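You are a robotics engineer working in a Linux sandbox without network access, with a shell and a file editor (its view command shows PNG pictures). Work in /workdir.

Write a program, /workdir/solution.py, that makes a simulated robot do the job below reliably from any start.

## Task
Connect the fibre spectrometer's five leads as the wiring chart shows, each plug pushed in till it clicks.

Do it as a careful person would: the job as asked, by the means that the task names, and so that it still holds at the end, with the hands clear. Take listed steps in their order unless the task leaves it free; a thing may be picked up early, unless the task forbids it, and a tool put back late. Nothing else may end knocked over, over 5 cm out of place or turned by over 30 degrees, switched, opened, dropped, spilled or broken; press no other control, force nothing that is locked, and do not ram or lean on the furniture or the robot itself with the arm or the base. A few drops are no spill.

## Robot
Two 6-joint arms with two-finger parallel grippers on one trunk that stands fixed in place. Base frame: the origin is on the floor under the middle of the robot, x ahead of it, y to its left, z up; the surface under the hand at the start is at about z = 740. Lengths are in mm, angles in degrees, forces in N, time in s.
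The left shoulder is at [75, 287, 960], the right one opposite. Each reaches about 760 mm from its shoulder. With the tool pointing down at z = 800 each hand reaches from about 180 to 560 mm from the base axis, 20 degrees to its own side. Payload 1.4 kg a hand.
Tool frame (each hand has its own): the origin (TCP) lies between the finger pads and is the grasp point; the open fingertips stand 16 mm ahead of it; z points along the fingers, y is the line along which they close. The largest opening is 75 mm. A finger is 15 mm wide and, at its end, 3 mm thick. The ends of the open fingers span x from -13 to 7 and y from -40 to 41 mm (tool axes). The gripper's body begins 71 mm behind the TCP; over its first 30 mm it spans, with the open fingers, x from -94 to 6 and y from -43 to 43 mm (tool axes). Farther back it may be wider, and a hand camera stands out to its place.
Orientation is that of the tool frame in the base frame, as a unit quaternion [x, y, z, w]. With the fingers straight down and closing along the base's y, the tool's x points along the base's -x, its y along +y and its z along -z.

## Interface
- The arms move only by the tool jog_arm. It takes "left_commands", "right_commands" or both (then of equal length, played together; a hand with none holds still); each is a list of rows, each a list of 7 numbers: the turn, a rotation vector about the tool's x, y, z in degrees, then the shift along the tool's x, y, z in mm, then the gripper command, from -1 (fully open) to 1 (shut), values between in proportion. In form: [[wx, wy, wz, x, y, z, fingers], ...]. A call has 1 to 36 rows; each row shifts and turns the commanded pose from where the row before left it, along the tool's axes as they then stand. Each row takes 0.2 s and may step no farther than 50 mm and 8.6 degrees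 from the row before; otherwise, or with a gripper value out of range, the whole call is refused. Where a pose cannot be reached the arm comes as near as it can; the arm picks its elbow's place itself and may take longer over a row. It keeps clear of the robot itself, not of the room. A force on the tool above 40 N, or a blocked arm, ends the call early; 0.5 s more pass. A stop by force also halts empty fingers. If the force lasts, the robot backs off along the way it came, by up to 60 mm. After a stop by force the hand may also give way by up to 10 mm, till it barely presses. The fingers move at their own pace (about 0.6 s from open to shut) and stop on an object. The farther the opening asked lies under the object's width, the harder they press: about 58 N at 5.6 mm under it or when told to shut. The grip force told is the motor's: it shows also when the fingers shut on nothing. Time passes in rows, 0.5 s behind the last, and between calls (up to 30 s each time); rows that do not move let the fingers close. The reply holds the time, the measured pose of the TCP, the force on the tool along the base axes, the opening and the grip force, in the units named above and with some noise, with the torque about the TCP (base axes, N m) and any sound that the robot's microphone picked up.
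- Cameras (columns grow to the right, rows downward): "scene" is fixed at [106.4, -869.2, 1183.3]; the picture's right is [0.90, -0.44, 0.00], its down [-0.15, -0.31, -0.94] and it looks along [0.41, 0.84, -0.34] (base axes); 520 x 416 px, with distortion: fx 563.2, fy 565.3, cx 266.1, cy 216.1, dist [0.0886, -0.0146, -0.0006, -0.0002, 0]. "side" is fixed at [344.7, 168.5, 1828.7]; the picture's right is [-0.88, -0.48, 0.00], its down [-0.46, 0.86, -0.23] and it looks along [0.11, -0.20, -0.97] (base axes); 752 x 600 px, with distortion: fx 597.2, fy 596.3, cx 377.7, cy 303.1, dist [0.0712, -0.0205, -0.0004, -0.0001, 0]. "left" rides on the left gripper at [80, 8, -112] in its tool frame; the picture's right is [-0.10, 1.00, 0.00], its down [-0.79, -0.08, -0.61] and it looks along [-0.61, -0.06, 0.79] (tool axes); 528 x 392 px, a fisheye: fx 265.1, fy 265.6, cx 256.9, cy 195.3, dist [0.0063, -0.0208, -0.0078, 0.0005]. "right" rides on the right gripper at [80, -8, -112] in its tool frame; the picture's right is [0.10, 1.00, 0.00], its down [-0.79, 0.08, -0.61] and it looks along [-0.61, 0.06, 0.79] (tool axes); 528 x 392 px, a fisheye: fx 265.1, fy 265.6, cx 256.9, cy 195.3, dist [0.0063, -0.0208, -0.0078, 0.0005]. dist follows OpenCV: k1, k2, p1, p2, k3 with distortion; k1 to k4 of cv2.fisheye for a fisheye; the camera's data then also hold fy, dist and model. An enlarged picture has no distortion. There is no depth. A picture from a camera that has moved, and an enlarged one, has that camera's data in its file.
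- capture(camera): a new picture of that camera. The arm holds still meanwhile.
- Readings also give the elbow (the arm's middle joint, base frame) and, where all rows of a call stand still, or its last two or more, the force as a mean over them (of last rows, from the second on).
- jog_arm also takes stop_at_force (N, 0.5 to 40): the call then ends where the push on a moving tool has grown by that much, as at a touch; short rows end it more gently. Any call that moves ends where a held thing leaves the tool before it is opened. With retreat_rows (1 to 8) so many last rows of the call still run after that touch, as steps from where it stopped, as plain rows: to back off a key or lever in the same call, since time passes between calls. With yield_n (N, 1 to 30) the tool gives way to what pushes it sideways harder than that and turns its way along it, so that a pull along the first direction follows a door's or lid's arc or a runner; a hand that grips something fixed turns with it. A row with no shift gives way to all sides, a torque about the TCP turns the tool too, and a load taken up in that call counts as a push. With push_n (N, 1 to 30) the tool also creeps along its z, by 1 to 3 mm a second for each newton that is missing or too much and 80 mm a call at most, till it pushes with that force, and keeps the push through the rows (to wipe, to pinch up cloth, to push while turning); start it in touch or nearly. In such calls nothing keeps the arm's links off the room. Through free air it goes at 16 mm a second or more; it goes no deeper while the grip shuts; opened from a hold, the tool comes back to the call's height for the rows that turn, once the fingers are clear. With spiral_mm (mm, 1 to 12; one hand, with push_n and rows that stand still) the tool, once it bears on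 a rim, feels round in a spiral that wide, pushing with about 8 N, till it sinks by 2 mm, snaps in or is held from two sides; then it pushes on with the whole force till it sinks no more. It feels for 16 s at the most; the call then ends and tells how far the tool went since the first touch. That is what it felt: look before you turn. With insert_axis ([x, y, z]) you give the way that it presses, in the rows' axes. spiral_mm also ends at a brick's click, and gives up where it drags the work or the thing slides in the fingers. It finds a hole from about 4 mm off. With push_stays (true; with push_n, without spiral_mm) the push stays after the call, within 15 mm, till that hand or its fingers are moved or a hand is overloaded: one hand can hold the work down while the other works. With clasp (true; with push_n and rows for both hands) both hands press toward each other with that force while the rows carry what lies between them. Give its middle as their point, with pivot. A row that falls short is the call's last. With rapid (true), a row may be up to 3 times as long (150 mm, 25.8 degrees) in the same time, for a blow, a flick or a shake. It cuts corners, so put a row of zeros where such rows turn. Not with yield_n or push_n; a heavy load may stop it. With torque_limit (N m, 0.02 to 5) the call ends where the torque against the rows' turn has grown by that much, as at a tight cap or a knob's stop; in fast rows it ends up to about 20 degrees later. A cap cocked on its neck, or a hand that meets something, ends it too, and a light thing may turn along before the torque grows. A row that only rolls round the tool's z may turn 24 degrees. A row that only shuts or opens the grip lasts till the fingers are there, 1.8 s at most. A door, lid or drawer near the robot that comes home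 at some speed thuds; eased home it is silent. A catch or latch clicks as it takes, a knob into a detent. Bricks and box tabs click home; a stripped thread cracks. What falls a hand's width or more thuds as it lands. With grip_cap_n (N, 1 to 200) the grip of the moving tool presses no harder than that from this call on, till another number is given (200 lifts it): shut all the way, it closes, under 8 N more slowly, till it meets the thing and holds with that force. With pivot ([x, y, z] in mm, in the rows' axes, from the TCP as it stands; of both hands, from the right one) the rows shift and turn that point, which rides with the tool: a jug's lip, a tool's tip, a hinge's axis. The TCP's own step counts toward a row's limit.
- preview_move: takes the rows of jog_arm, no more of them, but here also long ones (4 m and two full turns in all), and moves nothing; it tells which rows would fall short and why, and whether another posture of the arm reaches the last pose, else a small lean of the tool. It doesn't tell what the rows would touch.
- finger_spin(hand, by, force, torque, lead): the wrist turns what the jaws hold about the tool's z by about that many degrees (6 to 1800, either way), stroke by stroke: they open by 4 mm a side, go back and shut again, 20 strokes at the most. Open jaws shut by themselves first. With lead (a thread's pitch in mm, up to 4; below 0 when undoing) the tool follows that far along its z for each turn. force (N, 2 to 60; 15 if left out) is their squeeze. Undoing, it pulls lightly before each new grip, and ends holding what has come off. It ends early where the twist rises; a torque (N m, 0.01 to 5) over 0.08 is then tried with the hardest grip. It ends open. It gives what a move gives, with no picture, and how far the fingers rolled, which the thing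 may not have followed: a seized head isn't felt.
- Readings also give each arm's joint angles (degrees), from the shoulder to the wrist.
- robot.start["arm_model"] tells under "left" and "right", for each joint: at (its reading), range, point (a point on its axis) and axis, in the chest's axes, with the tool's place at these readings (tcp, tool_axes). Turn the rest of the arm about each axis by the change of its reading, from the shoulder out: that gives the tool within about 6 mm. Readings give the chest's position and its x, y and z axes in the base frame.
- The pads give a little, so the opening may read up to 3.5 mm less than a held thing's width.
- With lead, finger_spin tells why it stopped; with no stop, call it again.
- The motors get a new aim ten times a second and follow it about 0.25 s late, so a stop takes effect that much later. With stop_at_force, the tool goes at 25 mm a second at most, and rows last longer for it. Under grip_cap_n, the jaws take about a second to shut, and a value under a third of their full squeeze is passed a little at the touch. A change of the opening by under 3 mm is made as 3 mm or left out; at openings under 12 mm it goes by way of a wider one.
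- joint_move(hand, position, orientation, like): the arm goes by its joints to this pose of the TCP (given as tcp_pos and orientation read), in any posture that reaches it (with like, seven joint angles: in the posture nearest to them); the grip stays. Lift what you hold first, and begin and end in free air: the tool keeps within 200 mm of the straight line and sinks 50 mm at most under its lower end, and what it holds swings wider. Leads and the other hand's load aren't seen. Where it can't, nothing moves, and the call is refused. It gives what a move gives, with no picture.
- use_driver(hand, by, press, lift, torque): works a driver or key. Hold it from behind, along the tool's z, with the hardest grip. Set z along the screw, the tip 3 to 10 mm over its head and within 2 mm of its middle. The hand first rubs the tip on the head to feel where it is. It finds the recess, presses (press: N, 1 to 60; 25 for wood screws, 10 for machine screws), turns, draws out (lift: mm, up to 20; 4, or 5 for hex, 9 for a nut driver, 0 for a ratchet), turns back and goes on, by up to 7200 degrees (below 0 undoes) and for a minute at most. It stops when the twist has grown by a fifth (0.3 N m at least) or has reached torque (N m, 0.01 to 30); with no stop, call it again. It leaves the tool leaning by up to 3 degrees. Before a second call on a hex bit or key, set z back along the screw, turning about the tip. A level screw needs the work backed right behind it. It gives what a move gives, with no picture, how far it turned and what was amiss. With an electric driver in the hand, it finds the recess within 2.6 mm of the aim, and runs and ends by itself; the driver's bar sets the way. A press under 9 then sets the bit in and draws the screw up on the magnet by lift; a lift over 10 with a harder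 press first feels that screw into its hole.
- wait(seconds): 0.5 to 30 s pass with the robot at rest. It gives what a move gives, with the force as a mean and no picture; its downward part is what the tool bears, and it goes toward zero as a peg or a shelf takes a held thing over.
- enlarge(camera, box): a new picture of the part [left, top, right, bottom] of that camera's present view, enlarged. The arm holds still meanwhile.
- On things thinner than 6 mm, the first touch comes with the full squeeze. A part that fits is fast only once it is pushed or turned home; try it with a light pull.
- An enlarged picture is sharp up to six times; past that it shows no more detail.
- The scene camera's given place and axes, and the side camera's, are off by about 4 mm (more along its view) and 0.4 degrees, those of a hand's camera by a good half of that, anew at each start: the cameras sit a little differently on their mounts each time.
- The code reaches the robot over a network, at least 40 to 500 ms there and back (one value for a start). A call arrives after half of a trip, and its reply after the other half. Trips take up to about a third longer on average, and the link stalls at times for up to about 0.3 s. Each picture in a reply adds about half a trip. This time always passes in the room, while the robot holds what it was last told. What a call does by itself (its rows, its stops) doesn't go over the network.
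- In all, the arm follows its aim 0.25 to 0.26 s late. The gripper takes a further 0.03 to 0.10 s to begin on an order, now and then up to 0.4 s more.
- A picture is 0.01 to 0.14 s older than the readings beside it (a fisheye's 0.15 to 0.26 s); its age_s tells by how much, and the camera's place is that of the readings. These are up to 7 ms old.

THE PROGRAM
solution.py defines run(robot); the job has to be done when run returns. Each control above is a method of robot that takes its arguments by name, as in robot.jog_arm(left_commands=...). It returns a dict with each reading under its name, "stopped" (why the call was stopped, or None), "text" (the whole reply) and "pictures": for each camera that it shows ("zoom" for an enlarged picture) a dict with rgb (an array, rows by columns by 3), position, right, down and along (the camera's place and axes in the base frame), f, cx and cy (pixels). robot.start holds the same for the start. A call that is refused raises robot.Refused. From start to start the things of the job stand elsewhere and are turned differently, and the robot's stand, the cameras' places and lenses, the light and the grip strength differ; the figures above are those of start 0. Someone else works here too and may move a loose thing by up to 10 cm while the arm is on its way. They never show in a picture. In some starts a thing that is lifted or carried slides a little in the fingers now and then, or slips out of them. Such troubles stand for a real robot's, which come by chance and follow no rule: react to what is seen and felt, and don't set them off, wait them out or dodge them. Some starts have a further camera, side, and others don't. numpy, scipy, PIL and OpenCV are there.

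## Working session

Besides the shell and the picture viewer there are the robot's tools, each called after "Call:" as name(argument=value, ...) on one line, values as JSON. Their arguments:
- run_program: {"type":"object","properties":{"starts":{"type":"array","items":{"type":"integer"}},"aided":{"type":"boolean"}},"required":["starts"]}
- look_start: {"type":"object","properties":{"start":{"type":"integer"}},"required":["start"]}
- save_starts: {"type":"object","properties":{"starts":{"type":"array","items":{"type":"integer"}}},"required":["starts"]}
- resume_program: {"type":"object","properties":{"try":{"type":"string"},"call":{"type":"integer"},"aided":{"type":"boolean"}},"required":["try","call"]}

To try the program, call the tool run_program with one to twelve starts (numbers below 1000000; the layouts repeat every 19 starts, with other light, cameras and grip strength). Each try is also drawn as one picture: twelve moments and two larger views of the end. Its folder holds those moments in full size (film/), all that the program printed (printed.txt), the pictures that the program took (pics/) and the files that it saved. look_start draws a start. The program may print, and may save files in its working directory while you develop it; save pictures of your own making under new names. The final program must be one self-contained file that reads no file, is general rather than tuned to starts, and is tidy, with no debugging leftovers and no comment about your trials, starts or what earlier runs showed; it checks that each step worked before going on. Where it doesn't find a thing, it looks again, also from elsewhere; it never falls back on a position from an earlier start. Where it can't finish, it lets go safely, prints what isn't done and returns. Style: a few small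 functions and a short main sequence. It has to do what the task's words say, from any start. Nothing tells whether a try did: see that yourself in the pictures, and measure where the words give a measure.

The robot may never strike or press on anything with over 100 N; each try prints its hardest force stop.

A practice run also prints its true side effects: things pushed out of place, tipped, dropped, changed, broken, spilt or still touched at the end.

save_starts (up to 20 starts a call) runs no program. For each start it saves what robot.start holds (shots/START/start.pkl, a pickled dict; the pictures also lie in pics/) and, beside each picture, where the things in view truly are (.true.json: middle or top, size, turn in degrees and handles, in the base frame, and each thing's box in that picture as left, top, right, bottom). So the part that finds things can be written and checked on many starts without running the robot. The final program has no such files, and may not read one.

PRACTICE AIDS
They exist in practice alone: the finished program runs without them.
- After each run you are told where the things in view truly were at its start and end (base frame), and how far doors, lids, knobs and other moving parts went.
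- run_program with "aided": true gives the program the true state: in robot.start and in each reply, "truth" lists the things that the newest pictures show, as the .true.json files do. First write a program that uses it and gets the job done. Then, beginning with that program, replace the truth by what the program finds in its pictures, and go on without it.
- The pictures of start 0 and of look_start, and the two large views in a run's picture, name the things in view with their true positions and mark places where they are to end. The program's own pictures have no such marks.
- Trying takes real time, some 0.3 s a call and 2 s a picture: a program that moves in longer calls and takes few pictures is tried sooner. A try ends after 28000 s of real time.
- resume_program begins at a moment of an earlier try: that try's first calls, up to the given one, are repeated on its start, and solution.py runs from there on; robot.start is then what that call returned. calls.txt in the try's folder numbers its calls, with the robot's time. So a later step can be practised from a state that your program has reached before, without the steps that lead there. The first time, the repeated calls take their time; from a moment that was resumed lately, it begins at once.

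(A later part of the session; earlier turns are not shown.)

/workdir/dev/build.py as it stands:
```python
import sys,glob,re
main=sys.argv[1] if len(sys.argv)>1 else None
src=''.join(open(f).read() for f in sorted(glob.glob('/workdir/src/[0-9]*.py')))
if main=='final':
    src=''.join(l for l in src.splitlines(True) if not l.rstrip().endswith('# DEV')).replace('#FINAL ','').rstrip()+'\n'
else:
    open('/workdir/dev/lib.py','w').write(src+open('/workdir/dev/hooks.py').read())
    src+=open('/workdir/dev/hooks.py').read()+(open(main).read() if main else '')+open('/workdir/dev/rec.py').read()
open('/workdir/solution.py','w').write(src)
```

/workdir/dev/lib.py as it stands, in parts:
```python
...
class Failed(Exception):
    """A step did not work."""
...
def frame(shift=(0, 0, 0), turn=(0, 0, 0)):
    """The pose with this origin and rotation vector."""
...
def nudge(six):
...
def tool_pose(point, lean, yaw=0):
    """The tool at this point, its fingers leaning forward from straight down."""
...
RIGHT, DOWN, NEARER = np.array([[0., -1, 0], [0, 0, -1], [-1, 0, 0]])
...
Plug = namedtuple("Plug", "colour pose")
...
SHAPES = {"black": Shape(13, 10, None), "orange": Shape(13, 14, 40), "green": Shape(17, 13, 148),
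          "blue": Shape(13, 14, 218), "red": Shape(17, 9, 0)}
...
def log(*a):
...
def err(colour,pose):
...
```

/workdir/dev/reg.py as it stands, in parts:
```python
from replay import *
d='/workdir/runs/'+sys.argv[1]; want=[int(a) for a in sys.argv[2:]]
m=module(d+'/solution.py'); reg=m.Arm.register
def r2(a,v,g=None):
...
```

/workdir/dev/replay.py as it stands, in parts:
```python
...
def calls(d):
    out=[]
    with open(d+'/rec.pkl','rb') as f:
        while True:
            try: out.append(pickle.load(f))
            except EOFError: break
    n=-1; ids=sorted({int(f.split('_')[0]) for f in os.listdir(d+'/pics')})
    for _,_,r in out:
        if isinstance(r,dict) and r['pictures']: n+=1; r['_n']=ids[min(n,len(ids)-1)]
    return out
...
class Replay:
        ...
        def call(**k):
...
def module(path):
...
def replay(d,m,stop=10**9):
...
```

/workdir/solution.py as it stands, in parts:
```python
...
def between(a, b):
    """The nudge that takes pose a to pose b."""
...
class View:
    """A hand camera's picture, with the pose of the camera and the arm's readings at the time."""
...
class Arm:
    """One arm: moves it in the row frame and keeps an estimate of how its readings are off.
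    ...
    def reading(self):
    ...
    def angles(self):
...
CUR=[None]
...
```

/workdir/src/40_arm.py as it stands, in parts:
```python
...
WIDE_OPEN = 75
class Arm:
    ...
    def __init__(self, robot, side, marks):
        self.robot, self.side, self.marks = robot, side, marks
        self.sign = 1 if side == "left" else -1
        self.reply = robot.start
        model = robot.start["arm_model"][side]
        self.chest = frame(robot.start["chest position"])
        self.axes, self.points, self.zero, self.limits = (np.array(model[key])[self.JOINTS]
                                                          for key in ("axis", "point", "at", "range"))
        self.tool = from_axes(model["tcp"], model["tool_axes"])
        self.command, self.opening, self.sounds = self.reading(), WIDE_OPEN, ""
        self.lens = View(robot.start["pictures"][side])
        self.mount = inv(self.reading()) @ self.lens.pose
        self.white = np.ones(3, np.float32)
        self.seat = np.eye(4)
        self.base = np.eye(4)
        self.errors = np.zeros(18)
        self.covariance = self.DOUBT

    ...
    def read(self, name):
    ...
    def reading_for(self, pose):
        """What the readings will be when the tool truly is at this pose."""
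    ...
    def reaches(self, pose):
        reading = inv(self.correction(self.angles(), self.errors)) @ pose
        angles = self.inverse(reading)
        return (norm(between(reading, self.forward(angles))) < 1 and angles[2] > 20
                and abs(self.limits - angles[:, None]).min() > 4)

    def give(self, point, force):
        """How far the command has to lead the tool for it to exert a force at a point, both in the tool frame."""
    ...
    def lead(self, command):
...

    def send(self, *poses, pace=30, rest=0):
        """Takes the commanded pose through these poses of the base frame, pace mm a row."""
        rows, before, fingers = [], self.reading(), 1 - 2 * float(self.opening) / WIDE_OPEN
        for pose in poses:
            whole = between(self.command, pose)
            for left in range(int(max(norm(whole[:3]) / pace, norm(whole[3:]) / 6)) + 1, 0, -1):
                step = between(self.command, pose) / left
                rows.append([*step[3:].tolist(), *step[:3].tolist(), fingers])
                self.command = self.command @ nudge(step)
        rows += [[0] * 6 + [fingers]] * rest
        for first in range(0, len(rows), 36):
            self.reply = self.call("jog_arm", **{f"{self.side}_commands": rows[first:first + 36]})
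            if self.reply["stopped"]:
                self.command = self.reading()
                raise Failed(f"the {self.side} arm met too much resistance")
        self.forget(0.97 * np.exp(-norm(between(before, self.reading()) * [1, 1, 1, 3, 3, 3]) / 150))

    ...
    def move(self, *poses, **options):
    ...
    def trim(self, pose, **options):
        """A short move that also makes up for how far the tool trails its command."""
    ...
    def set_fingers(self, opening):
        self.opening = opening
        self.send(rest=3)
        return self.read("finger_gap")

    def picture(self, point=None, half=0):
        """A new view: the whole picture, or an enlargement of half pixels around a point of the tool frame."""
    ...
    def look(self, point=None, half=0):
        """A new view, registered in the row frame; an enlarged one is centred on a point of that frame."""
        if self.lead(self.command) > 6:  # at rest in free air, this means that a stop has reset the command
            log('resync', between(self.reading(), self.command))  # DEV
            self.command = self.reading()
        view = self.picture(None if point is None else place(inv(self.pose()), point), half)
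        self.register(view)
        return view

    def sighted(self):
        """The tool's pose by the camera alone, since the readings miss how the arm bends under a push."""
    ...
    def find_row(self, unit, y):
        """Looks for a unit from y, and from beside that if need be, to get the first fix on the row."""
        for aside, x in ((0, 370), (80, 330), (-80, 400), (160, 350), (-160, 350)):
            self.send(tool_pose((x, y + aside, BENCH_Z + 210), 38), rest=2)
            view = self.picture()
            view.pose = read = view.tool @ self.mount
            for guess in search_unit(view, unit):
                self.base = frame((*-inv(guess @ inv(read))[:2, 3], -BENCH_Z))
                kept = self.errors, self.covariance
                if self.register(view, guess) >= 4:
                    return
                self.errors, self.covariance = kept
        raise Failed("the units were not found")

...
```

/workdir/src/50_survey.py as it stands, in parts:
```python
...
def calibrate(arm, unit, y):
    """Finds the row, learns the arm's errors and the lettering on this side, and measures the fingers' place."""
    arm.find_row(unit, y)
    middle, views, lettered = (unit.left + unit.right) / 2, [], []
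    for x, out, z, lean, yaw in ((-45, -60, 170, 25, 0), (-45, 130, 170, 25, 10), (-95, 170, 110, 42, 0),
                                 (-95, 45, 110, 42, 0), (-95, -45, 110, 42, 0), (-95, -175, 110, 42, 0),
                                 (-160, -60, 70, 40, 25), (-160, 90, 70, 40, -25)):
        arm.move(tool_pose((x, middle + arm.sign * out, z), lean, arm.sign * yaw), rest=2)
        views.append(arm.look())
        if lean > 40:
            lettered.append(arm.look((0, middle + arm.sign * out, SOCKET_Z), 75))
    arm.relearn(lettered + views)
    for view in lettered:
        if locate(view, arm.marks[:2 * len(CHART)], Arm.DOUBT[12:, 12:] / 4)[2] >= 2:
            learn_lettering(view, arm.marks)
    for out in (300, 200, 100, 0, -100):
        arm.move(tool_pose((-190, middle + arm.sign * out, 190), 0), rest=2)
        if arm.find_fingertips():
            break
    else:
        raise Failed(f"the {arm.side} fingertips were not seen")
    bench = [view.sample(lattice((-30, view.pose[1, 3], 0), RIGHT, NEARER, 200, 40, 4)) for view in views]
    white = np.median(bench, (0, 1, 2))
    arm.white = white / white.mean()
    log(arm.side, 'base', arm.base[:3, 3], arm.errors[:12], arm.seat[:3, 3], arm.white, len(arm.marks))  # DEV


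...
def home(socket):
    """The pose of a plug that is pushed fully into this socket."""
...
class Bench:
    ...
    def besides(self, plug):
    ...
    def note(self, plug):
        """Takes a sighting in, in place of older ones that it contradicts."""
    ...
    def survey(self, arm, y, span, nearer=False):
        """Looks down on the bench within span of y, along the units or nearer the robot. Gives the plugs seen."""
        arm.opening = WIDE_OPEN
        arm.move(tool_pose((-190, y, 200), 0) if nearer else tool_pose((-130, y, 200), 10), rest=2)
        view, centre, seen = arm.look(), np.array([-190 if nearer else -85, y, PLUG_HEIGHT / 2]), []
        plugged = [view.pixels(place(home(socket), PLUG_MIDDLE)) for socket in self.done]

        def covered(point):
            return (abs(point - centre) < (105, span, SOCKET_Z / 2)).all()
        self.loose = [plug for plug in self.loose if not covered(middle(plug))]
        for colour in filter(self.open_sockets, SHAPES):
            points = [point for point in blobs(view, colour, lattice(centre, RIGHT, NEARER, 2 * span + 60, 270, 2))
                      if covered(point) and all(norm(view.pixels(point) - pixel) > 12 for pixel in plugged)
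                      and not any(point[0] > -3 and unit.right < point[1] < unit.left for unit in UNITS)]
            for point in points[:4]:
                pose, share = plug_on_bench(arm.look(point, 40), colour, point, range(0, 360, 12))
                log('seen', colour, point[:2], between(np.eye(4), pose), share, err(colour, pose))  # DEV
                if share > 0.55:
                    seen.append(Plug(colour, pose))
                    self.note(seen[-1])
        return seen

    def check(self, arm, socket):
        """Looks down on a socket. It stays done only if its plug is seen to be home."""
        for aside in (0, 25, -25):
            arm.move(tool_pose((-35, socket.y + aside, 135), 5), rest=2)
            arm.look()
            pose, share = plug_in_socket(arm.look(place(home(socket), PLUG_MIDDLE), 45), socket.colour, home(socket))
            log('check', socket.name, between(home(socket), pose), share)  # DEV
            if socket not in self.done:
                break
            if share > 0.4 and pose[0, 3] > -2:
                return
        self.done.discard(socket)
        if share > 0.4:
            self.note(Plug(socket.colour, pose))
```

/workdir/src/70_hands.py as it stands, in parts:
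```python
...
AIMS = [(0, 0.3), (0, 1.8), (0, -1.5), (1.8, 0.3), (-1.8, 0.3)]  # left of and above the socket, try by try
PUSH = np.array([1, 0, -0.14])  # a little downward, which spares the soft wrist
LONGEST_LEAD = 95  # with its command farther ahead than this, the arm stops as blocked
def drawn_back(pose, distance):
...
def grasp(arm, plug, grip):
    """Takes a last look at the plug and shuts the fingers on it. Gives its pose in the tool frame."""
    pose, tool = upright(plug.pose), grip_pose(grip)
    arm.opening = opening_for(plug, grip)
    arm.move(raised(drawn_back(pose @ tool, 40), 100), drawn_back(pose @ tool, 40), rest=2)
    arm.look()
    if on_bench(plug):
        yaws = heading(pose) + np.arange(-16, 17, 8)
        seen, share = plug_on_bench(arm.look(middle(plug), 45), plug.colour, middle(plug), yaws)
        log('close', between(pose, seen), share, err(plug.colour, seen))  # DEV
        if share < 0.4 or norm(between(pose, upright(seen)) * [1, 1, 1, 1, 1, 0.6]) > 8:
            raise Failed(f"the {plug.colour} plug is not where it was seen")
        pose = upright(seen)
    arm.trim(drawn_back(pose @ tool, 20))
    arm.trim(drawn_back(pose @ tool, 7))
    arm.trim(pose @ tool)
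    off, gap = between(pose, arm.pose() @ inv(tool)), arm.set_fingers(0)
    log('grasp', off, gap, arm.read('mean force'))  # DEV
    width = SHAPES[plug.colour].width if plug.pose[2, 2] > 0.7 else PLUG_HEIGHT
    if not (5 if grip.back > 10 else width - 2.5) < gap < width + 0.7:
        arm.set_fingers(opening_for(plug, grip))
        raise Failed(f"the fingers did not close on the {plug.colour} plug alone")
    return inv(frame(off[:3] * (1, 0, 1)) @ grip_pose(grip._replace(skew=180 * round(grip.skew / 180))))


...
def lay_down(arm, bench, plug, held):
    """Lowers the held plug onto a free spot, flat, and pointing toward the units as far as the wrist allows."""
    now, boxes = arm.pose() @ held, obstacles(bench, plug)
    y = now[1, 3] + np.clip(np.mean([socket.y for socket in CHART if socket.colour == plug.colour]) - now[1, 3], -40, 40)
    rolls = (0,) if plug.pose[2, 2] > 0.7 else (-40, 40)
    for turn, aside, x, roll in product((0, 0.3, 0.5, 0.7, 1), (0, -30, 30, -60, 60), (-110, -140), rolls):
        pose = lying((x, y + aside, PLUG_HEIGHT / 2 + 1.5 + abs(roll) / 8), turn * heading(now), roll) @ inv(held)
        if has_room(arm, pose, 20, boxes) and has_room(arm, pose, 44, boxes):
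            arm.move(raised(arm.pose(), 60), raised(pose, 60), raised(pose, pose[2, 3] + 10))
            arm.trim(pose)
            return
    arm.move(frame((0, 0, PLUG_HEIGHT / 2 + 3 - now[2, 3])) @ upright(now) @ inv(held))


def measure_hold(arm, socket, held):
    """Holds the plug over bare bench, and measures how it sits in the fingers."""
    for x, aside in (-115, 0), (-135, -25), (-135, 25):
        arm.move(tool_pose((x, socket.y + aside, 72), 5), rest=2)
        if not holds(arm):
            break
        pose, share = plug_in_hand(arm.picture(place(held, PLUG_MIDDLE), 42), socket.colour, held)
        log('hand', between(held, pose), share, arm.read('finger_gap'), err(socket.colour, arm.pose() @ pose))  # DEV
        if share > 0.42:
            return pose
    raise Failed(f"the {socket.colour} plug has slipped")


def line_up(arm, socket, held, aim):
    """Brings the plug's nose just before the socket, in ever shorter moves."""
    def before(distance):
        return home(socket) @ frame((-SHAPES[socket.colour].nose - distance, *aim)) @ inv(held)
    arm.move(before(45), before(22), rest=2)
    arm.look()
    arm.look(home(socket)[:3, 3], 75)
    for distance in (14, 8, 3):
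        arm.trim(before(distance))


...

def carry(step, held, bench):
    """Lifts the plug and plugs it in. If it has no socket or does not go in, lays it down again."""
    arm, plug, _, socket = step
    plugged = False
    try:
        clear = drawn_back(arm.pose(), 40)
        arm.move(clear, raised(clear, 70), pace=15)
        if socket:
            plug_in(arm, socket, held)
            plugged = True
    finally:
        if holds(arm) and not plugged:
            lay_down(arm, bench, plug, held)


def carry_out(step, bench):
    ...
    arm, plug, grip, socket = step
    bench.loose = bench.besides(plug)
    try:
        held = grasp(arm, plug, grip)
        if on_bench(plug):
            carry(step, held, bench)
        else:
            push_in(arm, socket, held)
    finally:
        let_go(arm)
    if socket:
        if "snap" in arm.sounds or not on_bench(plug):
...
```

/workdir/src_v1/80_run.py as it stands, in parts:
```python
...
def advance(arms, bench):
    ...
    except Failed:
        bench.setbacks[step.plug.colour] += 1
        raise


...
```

View /workdir/view/a.jpg

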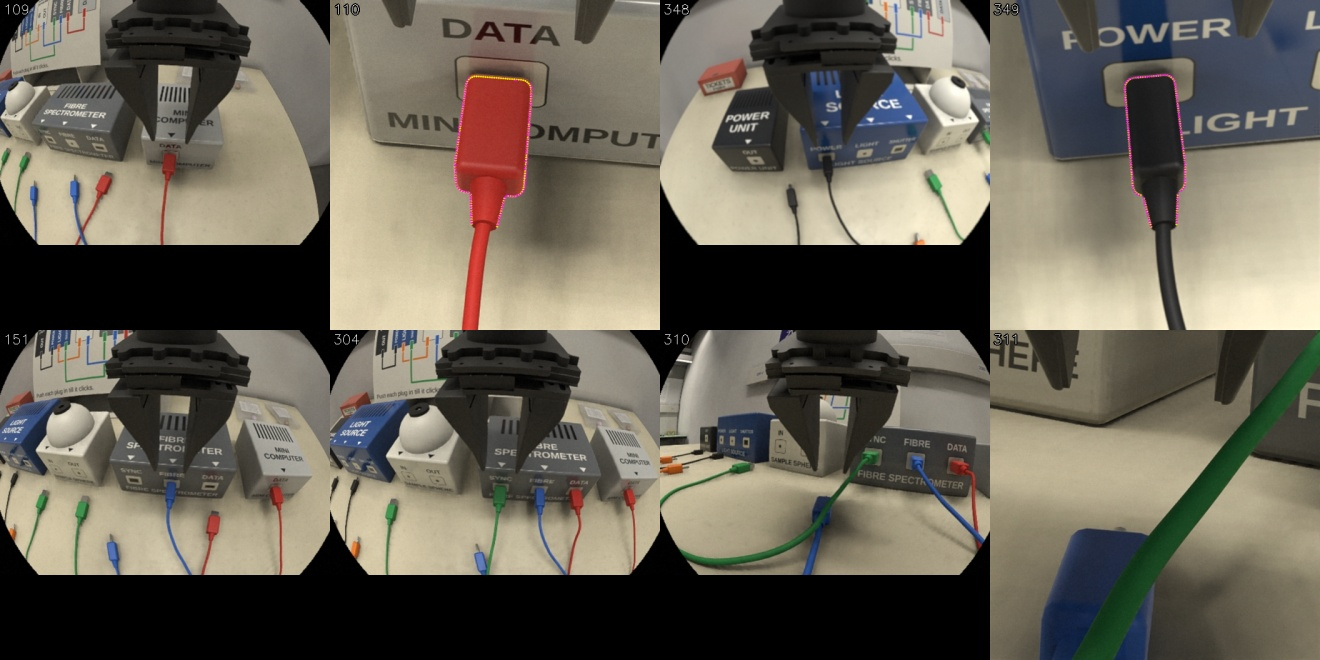

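```bash
cd /workdir/dev && cat > mov.py <<'E'
from replay import *
d='/workdir/runs/'+sys.argv[1]
m=module(d+'/solution.py'); call=m.Arm.call; R=[]
def c2(a,name,**k):
    r=call(a,name,**k)
    if r['pictures']:
        p=list(r['pictures'].values())[0]; v=m.View(p); o=m.between(a.reading()@a.mount,v.pose)
        if m.norm(o)>float(sys.argv[2]): print(m.CUR[0].n,name,sys._getframe(3).f_code.co_name,o,a.angles()[2])
        R.append(m.norm(o))
    return r
m.Arm.call=c2; m.print=lambda *a:0; replay(d,m); print(np.percentile(R,[50,90,99]))
E
python3 mov.py 013_start0 0.5 | sed 's/  */ /g' | head -40
```

```text
3 capture calibrate [ 0.4 0.11 0.34 0.11 -0. 0.12] 124.2
12 capture calibrate [0.27 0.23 0.38 0.11 0.05 0.06] 123.5
13 enlarge calibrate [0.27 0.25 0.48 0.11 0.05 0.06] 123.5
15 capture calibrate [ 0.37 -0.12 0.37 -0.01 -0.05 0.05] 111.7
16 enlarge calibrate [ 0.37 -0.12 0.37 -0.01 -0.05 0.05] 111.7
19 enlarge calibrate [-0.57 -0.44 0.08 0.09 -0. 0.04] 82.5
40 capture calibrate [ 0.41 -0.31 -0.05 -0.03 -0.05 -0.02] 76.0
56 capture calibrate [-0.13 -0.27 -0.45 0.01 -0.06 -0.03] 126.9
58 capture calibrate [-0.02 -0.04 0.49 -0.03 -0.03 -0.06] 141.7
60 enlarge calibrate [-0.71 -0.21 -0.19 -0. 0.12 -0.04] 70.7
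62 capture survey [ 0.06 -0.58 0.06 -0.04 -0.07 0.01] 79.1
63 enlarge survey [-0.04 -0.59 0.06 -0.04 -0.07 0.01] 79.1
64 enlarge survey [-0.04 -0.59 0.06 -0.04 -0.07 0.01] 79.1
65 enlarge survey [-0.04 -0.59 0.06 -0.04 -0.07 0.01] 79.1
66 enlarge survey [ 0.06 -0.58 0.06 -0.04 -0.07 0.01] 79.1
67 enlarge survey [ 0.06 -0.58 0.06 -0.04 -0.07 0.01] 79.1
68 enlarge survey [ 0.06 -0.58 0.06 -0.04 -0.07 0.01] 79.1
73 capture survey [-0.08 -0.59 -0.14 -0.09 -0.03 0.06] 82.1
74 enlarge survey [-0.08 -0.59 -0.14 -0.11 0.01 0.06] 82.1
109 capture check [ 0.13 -1.19 0.01 0.22 0.02 0.08] 35.5
110 enlarge check [ 0.13 -1.26 0.09 0.21 0.02 0.07] 35.5
118 capture grasp [-0.05 -0.2 0.55 0. -0.08 -0.01] 135.6
119 enlarge grasp [-0.05 -0.2 0.55 0. -0.08 -0.01] 135.6
126 enlarge plug_in [-0.18 -0.53 -0.04 -0.02 -0.03 -0.05] 88.6
128 capture line_up [ 0.08 -0.44 0.24 0.01 -0.11 0. ] 124.6
129 enlarge line_up [ 0.08 -0.44 0.24 0. -0.11 0. ] 124.6
144 capture push_in [ 0.26 0.24 0.48 0.08 -0.1 -0. ] 115.6
151 capture check [ 0.04 -0.62 -0.1 0.1 -0. -0.04] 37.3
152 enlarge check [ 0.04 -0.69 -0.02 0.11 0.03 -0.03] 37.3
184 enlarge plug_in [ 0.02 -0.53 -0.45 -0.03 -0. -0.06] 90.3
192 capture push_in [ 0.11 -0.46 -0.14 0.02 -0.11 -0.02] 117.4
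194 capture push_in [-0.36 -0.2 0.33 -0.03 0.01 -0.02] 117.5
230 capture push_in [-0.33 -0.41 -0. -0.03 0.01 0. ] 117.7
232 capture push_in [-0.51 -0.25 -0.22 0.03 -0.03 -0.02] 117.9
246 capture push_in [ 0.43 -0.5 0.1 -0.07 -0.1 -0.06] 118.3
248 capture push_in [-0.02 -0.63 0.09 -0.05 -0.11 -0. ] 117.5
264 capture survey [-0.12 -0.6 -0.22 -0.03 0. 0.01] 60.4
265 enlarge survey [-0.13 -0.53 -0.15 -0.04 0. 0.02] 60.4
266 enlarge survey [-0.13 -0.53 -0.15 -0.04 0. 0.02] 60.4
302 enlarge check [ 0.02 1.45 -0.24 -0.86 0.2 0.07] 22.3
```

```bash
cd /workdir && cat > dev/ins.py <<'E'
import sys,re,collections,numpy as np
np.set_printoptions(precision=1,suppress=True,linewidth=200)
R=collections.defaultdict(list)
for d in sys.argv[1:]:
    for l in open(f'/workdir/runs/{d}/log.txt'):
        m=re.match(r'\[(\d+) (\d+)s\] (\S+) ?(.*)',l)
        if not m: continue
        n,t,k,r=m.groups()
        if k=='STEP': w=r.split(); col=w[1]; side=w[0]
        if k=='F': F=[float(x) for x in re.findall(r'-?\d+\.?\d*',r)]
        if k=='eased' and F[1]>-4: R[col].append(F[:4])
for c,v in R.items():
    v=np.array(v); print(c,len(v),'F',v[:,0].min(),v[:,0].max(),'mean',v[:,1:].mean(0),'sd',v[:,1:].std(0),'y',v[:,2].min().round(1),v[:,2].max().round(1),'z',v[:,3].min().round(1),v[:,3].max().round(1))
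E
python3 dev/ins.py 011_start27 013_start27 013_start0; cd dev; python3 show.py 013_start27 4 330 523 540 385 342 344 269 473 163 > /dev/null
```

```text
blue 6 F 12.0 24.0 mean [ 8.6  0.6 -1.8] sd [10.8  0.5  2.9] y -0.2 1.3 z -8.0 0.0
black 6 F 12.0 18.0 mean [ 8.7  0.1 -2.2] sd [9.2 0.4 3.1] y -0.2 0.9 z -8.1 -0.0
orange 6 F 12.0 30.0 mean [11.3  0.2 -1.7] sd [14.1  0.9  2.7] y -0.7 1.6 z -7.4 0.0
red 6 F 15.0 24.0 mean [ 9.8  0.3 -3.1] sd [13.2  0.2  4.6] y 0.1 0.5 z -10.4 0.2
green 6 F 15.0 21.0 mean [ 8.5  0.1 -2.1] sd [11.2  0.8  3. ] y -1.0 1.1 z -7.5 0.0Traceback (most recent call last):
  File "/workdir/dev/show.py", line 22, in <module>
    im=ims[n][1] if n in ims else list(withpics(d,n,r.c[n][2])['pictures'].values())[0]['rgb'][...,::-1]
                                  ~~~~~~~~~~~~~~~~~~~~~~~~~~~~~~~~~~~~~~~~~~~~~~~~~~^^^
IndexError: list index out of range
```

View /workdir/view/a.jpg

```text
The path /workdir/view/a.jpg does not exist. Please provide a valid path.
```

```bash
cd /workdir && python3 dev/ins.py 013_start27 013_start0; cd dev; N=$(grep " hand " ../runs/013_start27/log.txt | awk -F'[][ ]' '{print $2}' | tail -10 | head -8); echo $N; python3 show.py 013_start27 4 330 $N > /dev/null
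```

```text
red 4 F 15.0 21.0 mean [0.5 0.3 0.1] sd [0.6 0.2 0. ] y 0.1 0.5 z 0.1 0.2
blue 4 F 12.0 18.0 mean [ 1.5  0.7 -0.1] sd [0.8 0.2 0.1] y 0.5 1.0 z -0.2 0.0
black 4 F 12.0 15.0 mean [ 2.2 -0.2 -0.2] sd [0.2 0.  0.1] y -0.2 -0.1 z -0.3 -0.0
orange 4 F 12.0 21.0 mean [ 2.3 -0.4 -0.2] sd [0.4 0.2 0.1] y -0.7 -0.2 z -0.3 0.0
green 4 F 15.0 18.0 mean [ 0.6 -0.4 -0. ] sd [0.5 0.5 0.1] y -1.0 0.3 z -0.1 0.0
269 305 342 344 385 422 473 523
```

View /workdir/view/a.jpg

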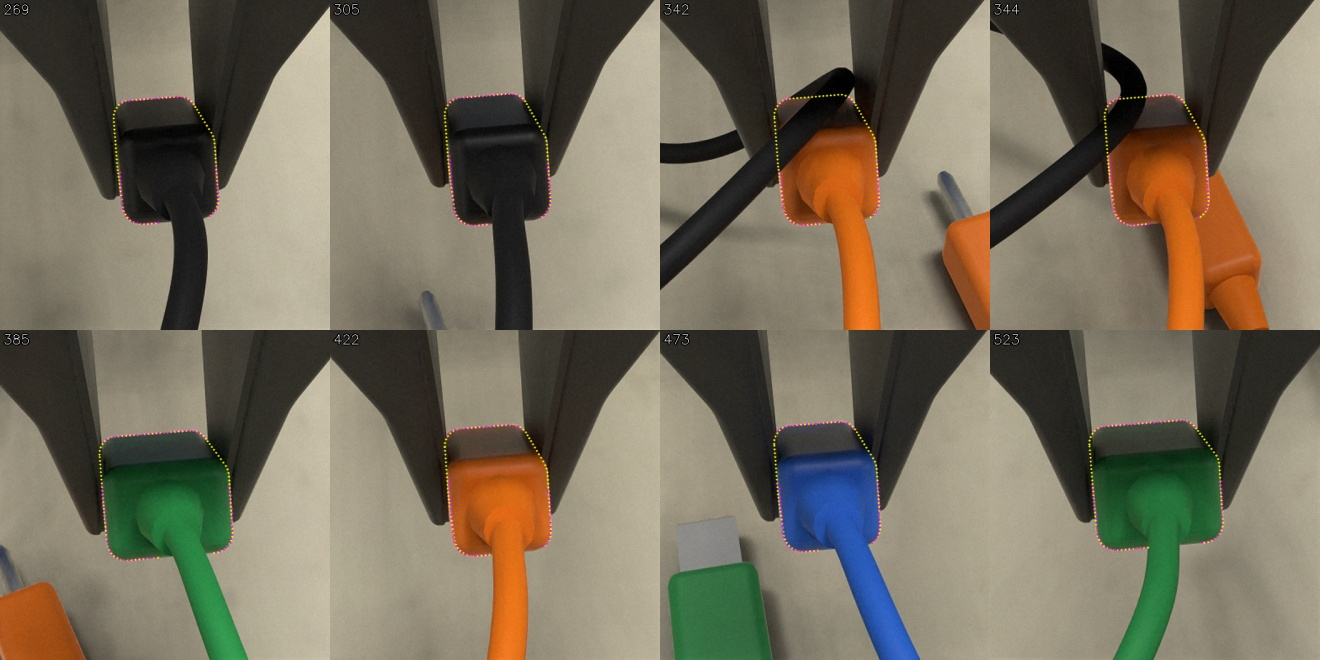

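```bash
cd /workdir && awk -F'[][ ]' '($2>=513 && $2<=556)' runs/013_start27/log.txt | grep -v seen | cut -c1-170 | sed 's/  */ /g'; grep -h " F 0 " runs/013_start*/log.txt | sed 's/  */ /g;s/\[ /[/g' | awk '{printf "(%s %s) ", $6,$7}'; grep -h base runs/013_start*/log.txt | sed 's/  */ /g'
```

```text
[513 670s] STEP left green [-109.68 -186.8 5.43] 5.54 Grip(lean=46, back=0, skew=0) Socket(colour='green', name='spectrometer SYNC', y=-299.2)
[516 675s] close [ 0.65 0.51 0.25 -0.13 -0.41 -0.22] 1.0 T[]
[520 681s] grasp [ 0.29 -0.72 0.44 0.16 0.07 -0.05] 16.2 [ 0.16 -0.43 -0.13]
[523 685s] hand [ 0.21 -0.03 1.07 -0.01 -0.18 0.13] 0.72 16.0 T[([506.1, 235.1, 739.2], -1, 0.6)]
[531 694s] F 0 [-12.48 0.85 -1.16 -0.15 0.5 -0.22] [-1.86 1.2 0.9 ] 3 T[([517.0, 478.3, 741.1], 0, 0.5), ([504.0, 235.3, 740.1], 0, -0.5)]
[533 697s] F 3 [-12.48 0.92 -2.02 -0.02 0.52 -0.29] [-5.72 2.04 1.34] 12 T[([517.0, 478.2, 741.9], 0, 0.5), ([504.0, 235.2, 739.9], 0, -0.5)]
[535 699s] F 6 [-12.49 0.92 -2.04 -0.07 0.51 -0.22] [-9.61 2.5 1.72] 21 T[([517.0, 478.2, 741.9], 0, 0.5), ([504.0, 235.2, 739.9], 0, -0.5)]
[537 701s] F 9 [-12.48 0.91 -2.05 -0.02 0.51 -0.26] [-10.47 -0.45 2.17] 29 T[([517.0, 478.2, 741.9], 0, 0.5), ([504.0, 235.2, 739.9], 0, -0.5)]
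[538 704s] eased [ 0.32 -0.16 -0.37]
[541 708s] hand [ 0.89 -0.04 -0.2 -0.07 -0.26 0.06] 0.72 16.0 T[([505.2, 235.1, 740.1], 0, 0.3)]
[549 717s] F 0 [-10.15 -0.84 0.88 -0.25 0.18 0.2 ] [-0.9 0.9 -0.01] 2 T[([514.7, 480.1, 739.1], 0, 0.2), ([503.7, 235.1, 740.1], 0, -0.8)]
[551 719s] F 3 [-9.11 -0.64 -0.13 -0.35 -0.23 0.32] [-2.35 -0.14 -0.93] 9 T[([513.6, 479.9, 740.2], 0, -0.2), ([503.6, 234.9, 740.2], 0, -0.2)]
[553 722s] F 6 [-5.25 -0.97 -0.16 -0.26 -0.28 0.5 ] [-6.21 1.48 0.45] 17 T[([509.8, 480.3, 740.2], 0, -0.3), ([503.8, 235.3, 740.2], 1, -0.3)]
[555 724s] F 9 [-3.93 -0.98 -0.13 -0.14 0.01 0.28] [-10.82 0.22 2.36] 28 T[([508.4, 480.2, 740.1], 0, 0.0), ([503.4, 235.2, 740.1], 0, 0.0)]
(1.19 0.47) (0.47 0.15) (-0.19 0.2) (-0.41 0.23) (-0.83 -3.04) (1.33 0.23) (-0.93 0.13) (-0.32 -0.02) (0.53 0.43) (-0.99 0.78) (-0.07 0.32) (-0.81 -0.47) (-1.39 0.4) (0.88 -0.59) (0.56 0.08) (0.44 1.08) (-0.12 0.03) (-0.11 0.14) (-0.14 -4.08) (1.11 -0.03) (-2.27 -1.44) (-0.16 0.47) (-0.17 -0.02) (0.32 0.58) (0.45 0.11) (-0.41 0.67) (0. 0.24) (0.85 -1.16) (-0.84 0.88) (0.16 0.13) [25 29s] left base [-548. -141.46 -740. ] [ 0.2 1.39 -0.3 -2.02 -0.12 -1.09 -1.48 5.82 4.62 -0.16 -0.88 0.1 ] [ 1.93 -0.37 0.18] [1.08 1.03 0.88] 66
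[60 68s] right base [-548. -130.29 -740. ] [ -0.16 0.94 -0.61 -1.88 0.64 -1.86 -12.12 -8.67 -2.67 -0.11 -0.7 0.71] [-1.47 0.51 -1.52] [1.1 1.04 0.86] 101
[25 35s] left base [-512. -233.65 -740. ] [ 0.09 1.19 -0.14 0.23 0.4 5.75 28. 3.59 -1.5 -0.11 -1.34 -0.31] [ 2.67 -0.69 -0.91] [1.07 1.03 0.9 ] 66
[61 85s] right base [-512. -259.36 -740. ] [-0.2 1.19 -1.31 4.75 1.6 -0.57 26.83 19.77 -8.24 0.06 -0.88 1.13] [-1.08 3.04 -1.5 ] [1.04 1.04 0.92] 101
```

```bash
cd /workdir && cat > dev/ed.py <<'E'
def sub(f,a,b,n=1):
    f='/workdir/src/'+f; s=open(f).read(); assert s.count(a)==n,(f,a,s.count(a)); open(f,'w').write(s.replace(a,b))
def between(f,a,b,new):
    f='/workdir/src/'+f; s=open(f).read(); assert s.count(a)==1,(f,a,s.count(a)); i=s.index(a); j=s.index(b,i+1) if b else len(s)
    open(f,'w').write(s[:i]+new+s[j:])
E
cd dev && python3 - <<'E'
from ed import *
A='40_arm.py'
sub(A,'angles[2] > 20','angles[2] > 35')
sub(A,'def send(self, *poses, pace=30, rest=0):','def send(self, *poses, pace=30):')
sub(A,'''        rows += [[0] * 6 + [fingers]] * rest
''','''        rows += [[0] * 6 + [fingers]] * 2
        self.at_rest = False
''')
sub(A,'''            if self.reply["stopped"]:
''','''            if self.reply["stopped"] or "out of reach" in self.reply["text"]:
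''')
sub(A,'arm met too much resistance','arm could not finish a move')
sub(A,'self.command, self.opening, self.sounds = self.reading(), WIDE_OPEN, ""','self.command, self.opening, self.sounds, self.at_rest = self.reading(), WIDE_OPEN, "", True')
sub(A,'''        self.send(rest=3)
        return self.read("finger_gap")
''','''        self.send(self.command)
        return self.read("finger_gap")

    def hover(self, point, lean, yaw=0):
        """Goes to a pose to look from or, if that is out of reach, to a flatter one nearer the robot."""
        for k in range(8):
            pose = tool_pose(point + 10 * k * NEARER, lean + 2 * k, yaw)
            if self.reaches(pose):
                break
        self.move(pose)

    def settle(self):
        """Waits in free air till the arm has come to rest."""
        for _ in range(8):
            if not self.at_rest:
                before, self.reply = self.reading(), self.call("wait", seconds=0.5)
                self.at_rest = self.lead(before) < 0.4
        if self.lead(self.command) > 7:  # a stop has reset the command
            log('resync', between(self.reading(), self.command))  # DEV
            self.command = self.reading()
''')
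between(A,'        if self.lead(self.command) > 6:','        view = self.picture(None','        self.settle()\n')
sub(A,'38), rest=2)','38))\n            self.settle()')
sub(A,'arm.move(tool_pose((x, middle + arm.sign * out, z), lean, arm.sign * yaw), rest=2)','arm.hover((x, middle + arm.sign * out, z), lean, arm.sign * yaw)')
sub(A,'arm.move(tool_pose((-190, middle + arm.sign * out, 190), 0), rest=2)','arm.hover((-190, middle + arm.sign * out, 190), 0)')
S='50_survey.py'
sub(S,'arm.move(tool_pose((-190, y, 200), 0) if nearer else tool_pose((-130, y, 200), 10), rest=2)','arm.hover((-190 if nearer else -130, y, 200), 0 if nearer else 10)')
sub(S,'arm.move(tool_pose((-35, socket.y + aside, 135), 5), rest=2)','arm.hover((-40, socket.y + aside, 115), 22)')
sub(S,'PLUG_MIDDLE), 45), socket.colour','PLUG_MIDDLE), 60), socket.colour')
H='70_hands.py'
sub(H,'drawn_back(pose @ tool, 40), rest=2)','drawn_back(pose @ tool, 40))')
sub(H,'arm.move(tool_pose((x, socket.y + aside, 72), 5), rest=2)','arm.hover((x, socket.y + aside, 72), 5)')
between(H,'    arm.move(before(45)','def carry(','''    arm.move(before(45), before(22))
    arm.look()
    arm.trim(before(14))
    arm.trim(before(9))
    arm.look(home(socket)[:3, 3], 75)
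    arm.trim(before(5))
    arm.trim(before(2))


def push_in(arm, socket, held, spot):
    """From this spot before the socket, pushes straight and ever harder till the click, then eases off.

    Tells whether the plug sits in the socket.
    """
    entered, trail = -SHAPES[socket.colour].nose / 2, inv(arm.reading()) @ arm.command

    def command(ahead, force):
        pose = home(socket) @ frame(spot - ahead * NEARER) @ inv(held)
        return arm.reading_for(pose) @ trail @ arm.give(held[:3, 3], held[:3, :3] @ PUSH * force)
    for force in range(0, 34, 3):
        if arm.lead(command(2, force)) > LONGEST_LEAD or (force > 15 and spot[0] < entered) or norm(spot[1:]) > 4:
            break
        arm.send(command(2, force), pace=10)
        off = between(home(socket), arm.sighted() @ held)  # DEV
        spot = off[:3]  # DEV
        #FINAL spot = between(home(socket), arm.sighted() @ held)[:3]
        log('F', force, off, arm.read('mean force'), round(arm.lead(arm.command)), err(socket.colour, home(socket) @ nudge(off)))  # DEV
        if "snap" in arm.sounds or norm(arm.read("mean force")) > 33:
            break
    arm.send(command(0, force / 2), command(0, force / 15), pace=12)
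    log('eased', arm.read('mean force'))  # DEV
    return "snap" in arm.sounds or (spot[0] > entered and norm(spot[1:]) < 4)


def plug_in(arm, socket, held):
    for aim in AIMS:
        held = measure_hold(arm, socket, held)
        line_up(arm, socket, held, aim)
        try:
            if push_in(arm, socket, held, (0.5 - SHAPES[socket.colour].nose, *aim)):
                return
        except Failed:
            if "snap" in arm.sounds:
                return
        arm.trim(frame(40 * NEARER) @ arm.pose(), pace=8)
    raise Failed(f"the {socket.colour} plug did not go into {socket.name}")


''')
sub(H,'''    bench.loose = bench.besides(plug)
    try:
        held = grasp(arm, plug, grip)
''','''    try:
        held = grasp(arm, plug, grip)
        bench.loose, arm.sounds = bench.besides(plug), ""
''')
sub(H,'''            arm.trim(pose)
            return
''','''            arm.trim(pose)
            return bench.note(Plug(plug.colour, pose @ held))
''')
sub('80_run.py','''        bench.setbacks[step.plug.colour] += 1
''','''        bench.setbacks[step.plug.colour] += 1
        bench.survey(step.arm, step.arm.pose()[1, 3], 130)
''')
E
cd ..; grep -n "rest=" src/*.py; python3 dev/build.py
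```

```text
src/50_survey.py:20:        arm.move(tool_pose((x, middle + arm.sign * out, z), lean, arm.sign * yaw), rest=2)
src/50_survey.py:29:        arm.move(tool_pose((-190, middle + arm.sign * out, 190), 0), rest=2)
src/50_survey.py:79:        arm.move(tool_pose((-190, y, 200), 0) if nearer else tool_pose((-130, y, 200), 10), rest=2)
src/50_survey.py:101:            arm.move(tool_pose((-35, socket.y + aside, 135), 5), rest=2)
src/70_hands.py:24:    arm.move(raised(drawn_back(pose @ tool, 40), 100), drawn_back(pose @ tool, 40), rest=2)
src/70_hands.py:70:        arm.move(tool_pose((x, socket.y + aside, 72), 5), rest=2)
src/70_hands.py:84:    arm.move(before(45), before(22), rest=2)
src/70_hands.py:103:        arm.send(pushing, pace=10, rest=2)
src/70_hands.py:110:    arm.send(command(spot, force / 2), command(spot, force / 15), pace=12, rest=2)
Traceback (most recent call last):
  File "<stdin>", line 39, in <module>
  File "/workdir/dev/ed.py", line 2, in sub
    f='/workdir/src/'+f; s=open(f).read(); assert s.count(a)==n,(f,a,s.count(a)); open(f,'w').write(s.replace(a,b))
                                                  ^^^^^^^^^^^^^
AssertionError: ('/workdir/src/40_arm.py', 'arm.move(tool_pose((x, middle + arm.sign * out, z), lean, arm.sign * yaw), rest=2)', 0)
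```

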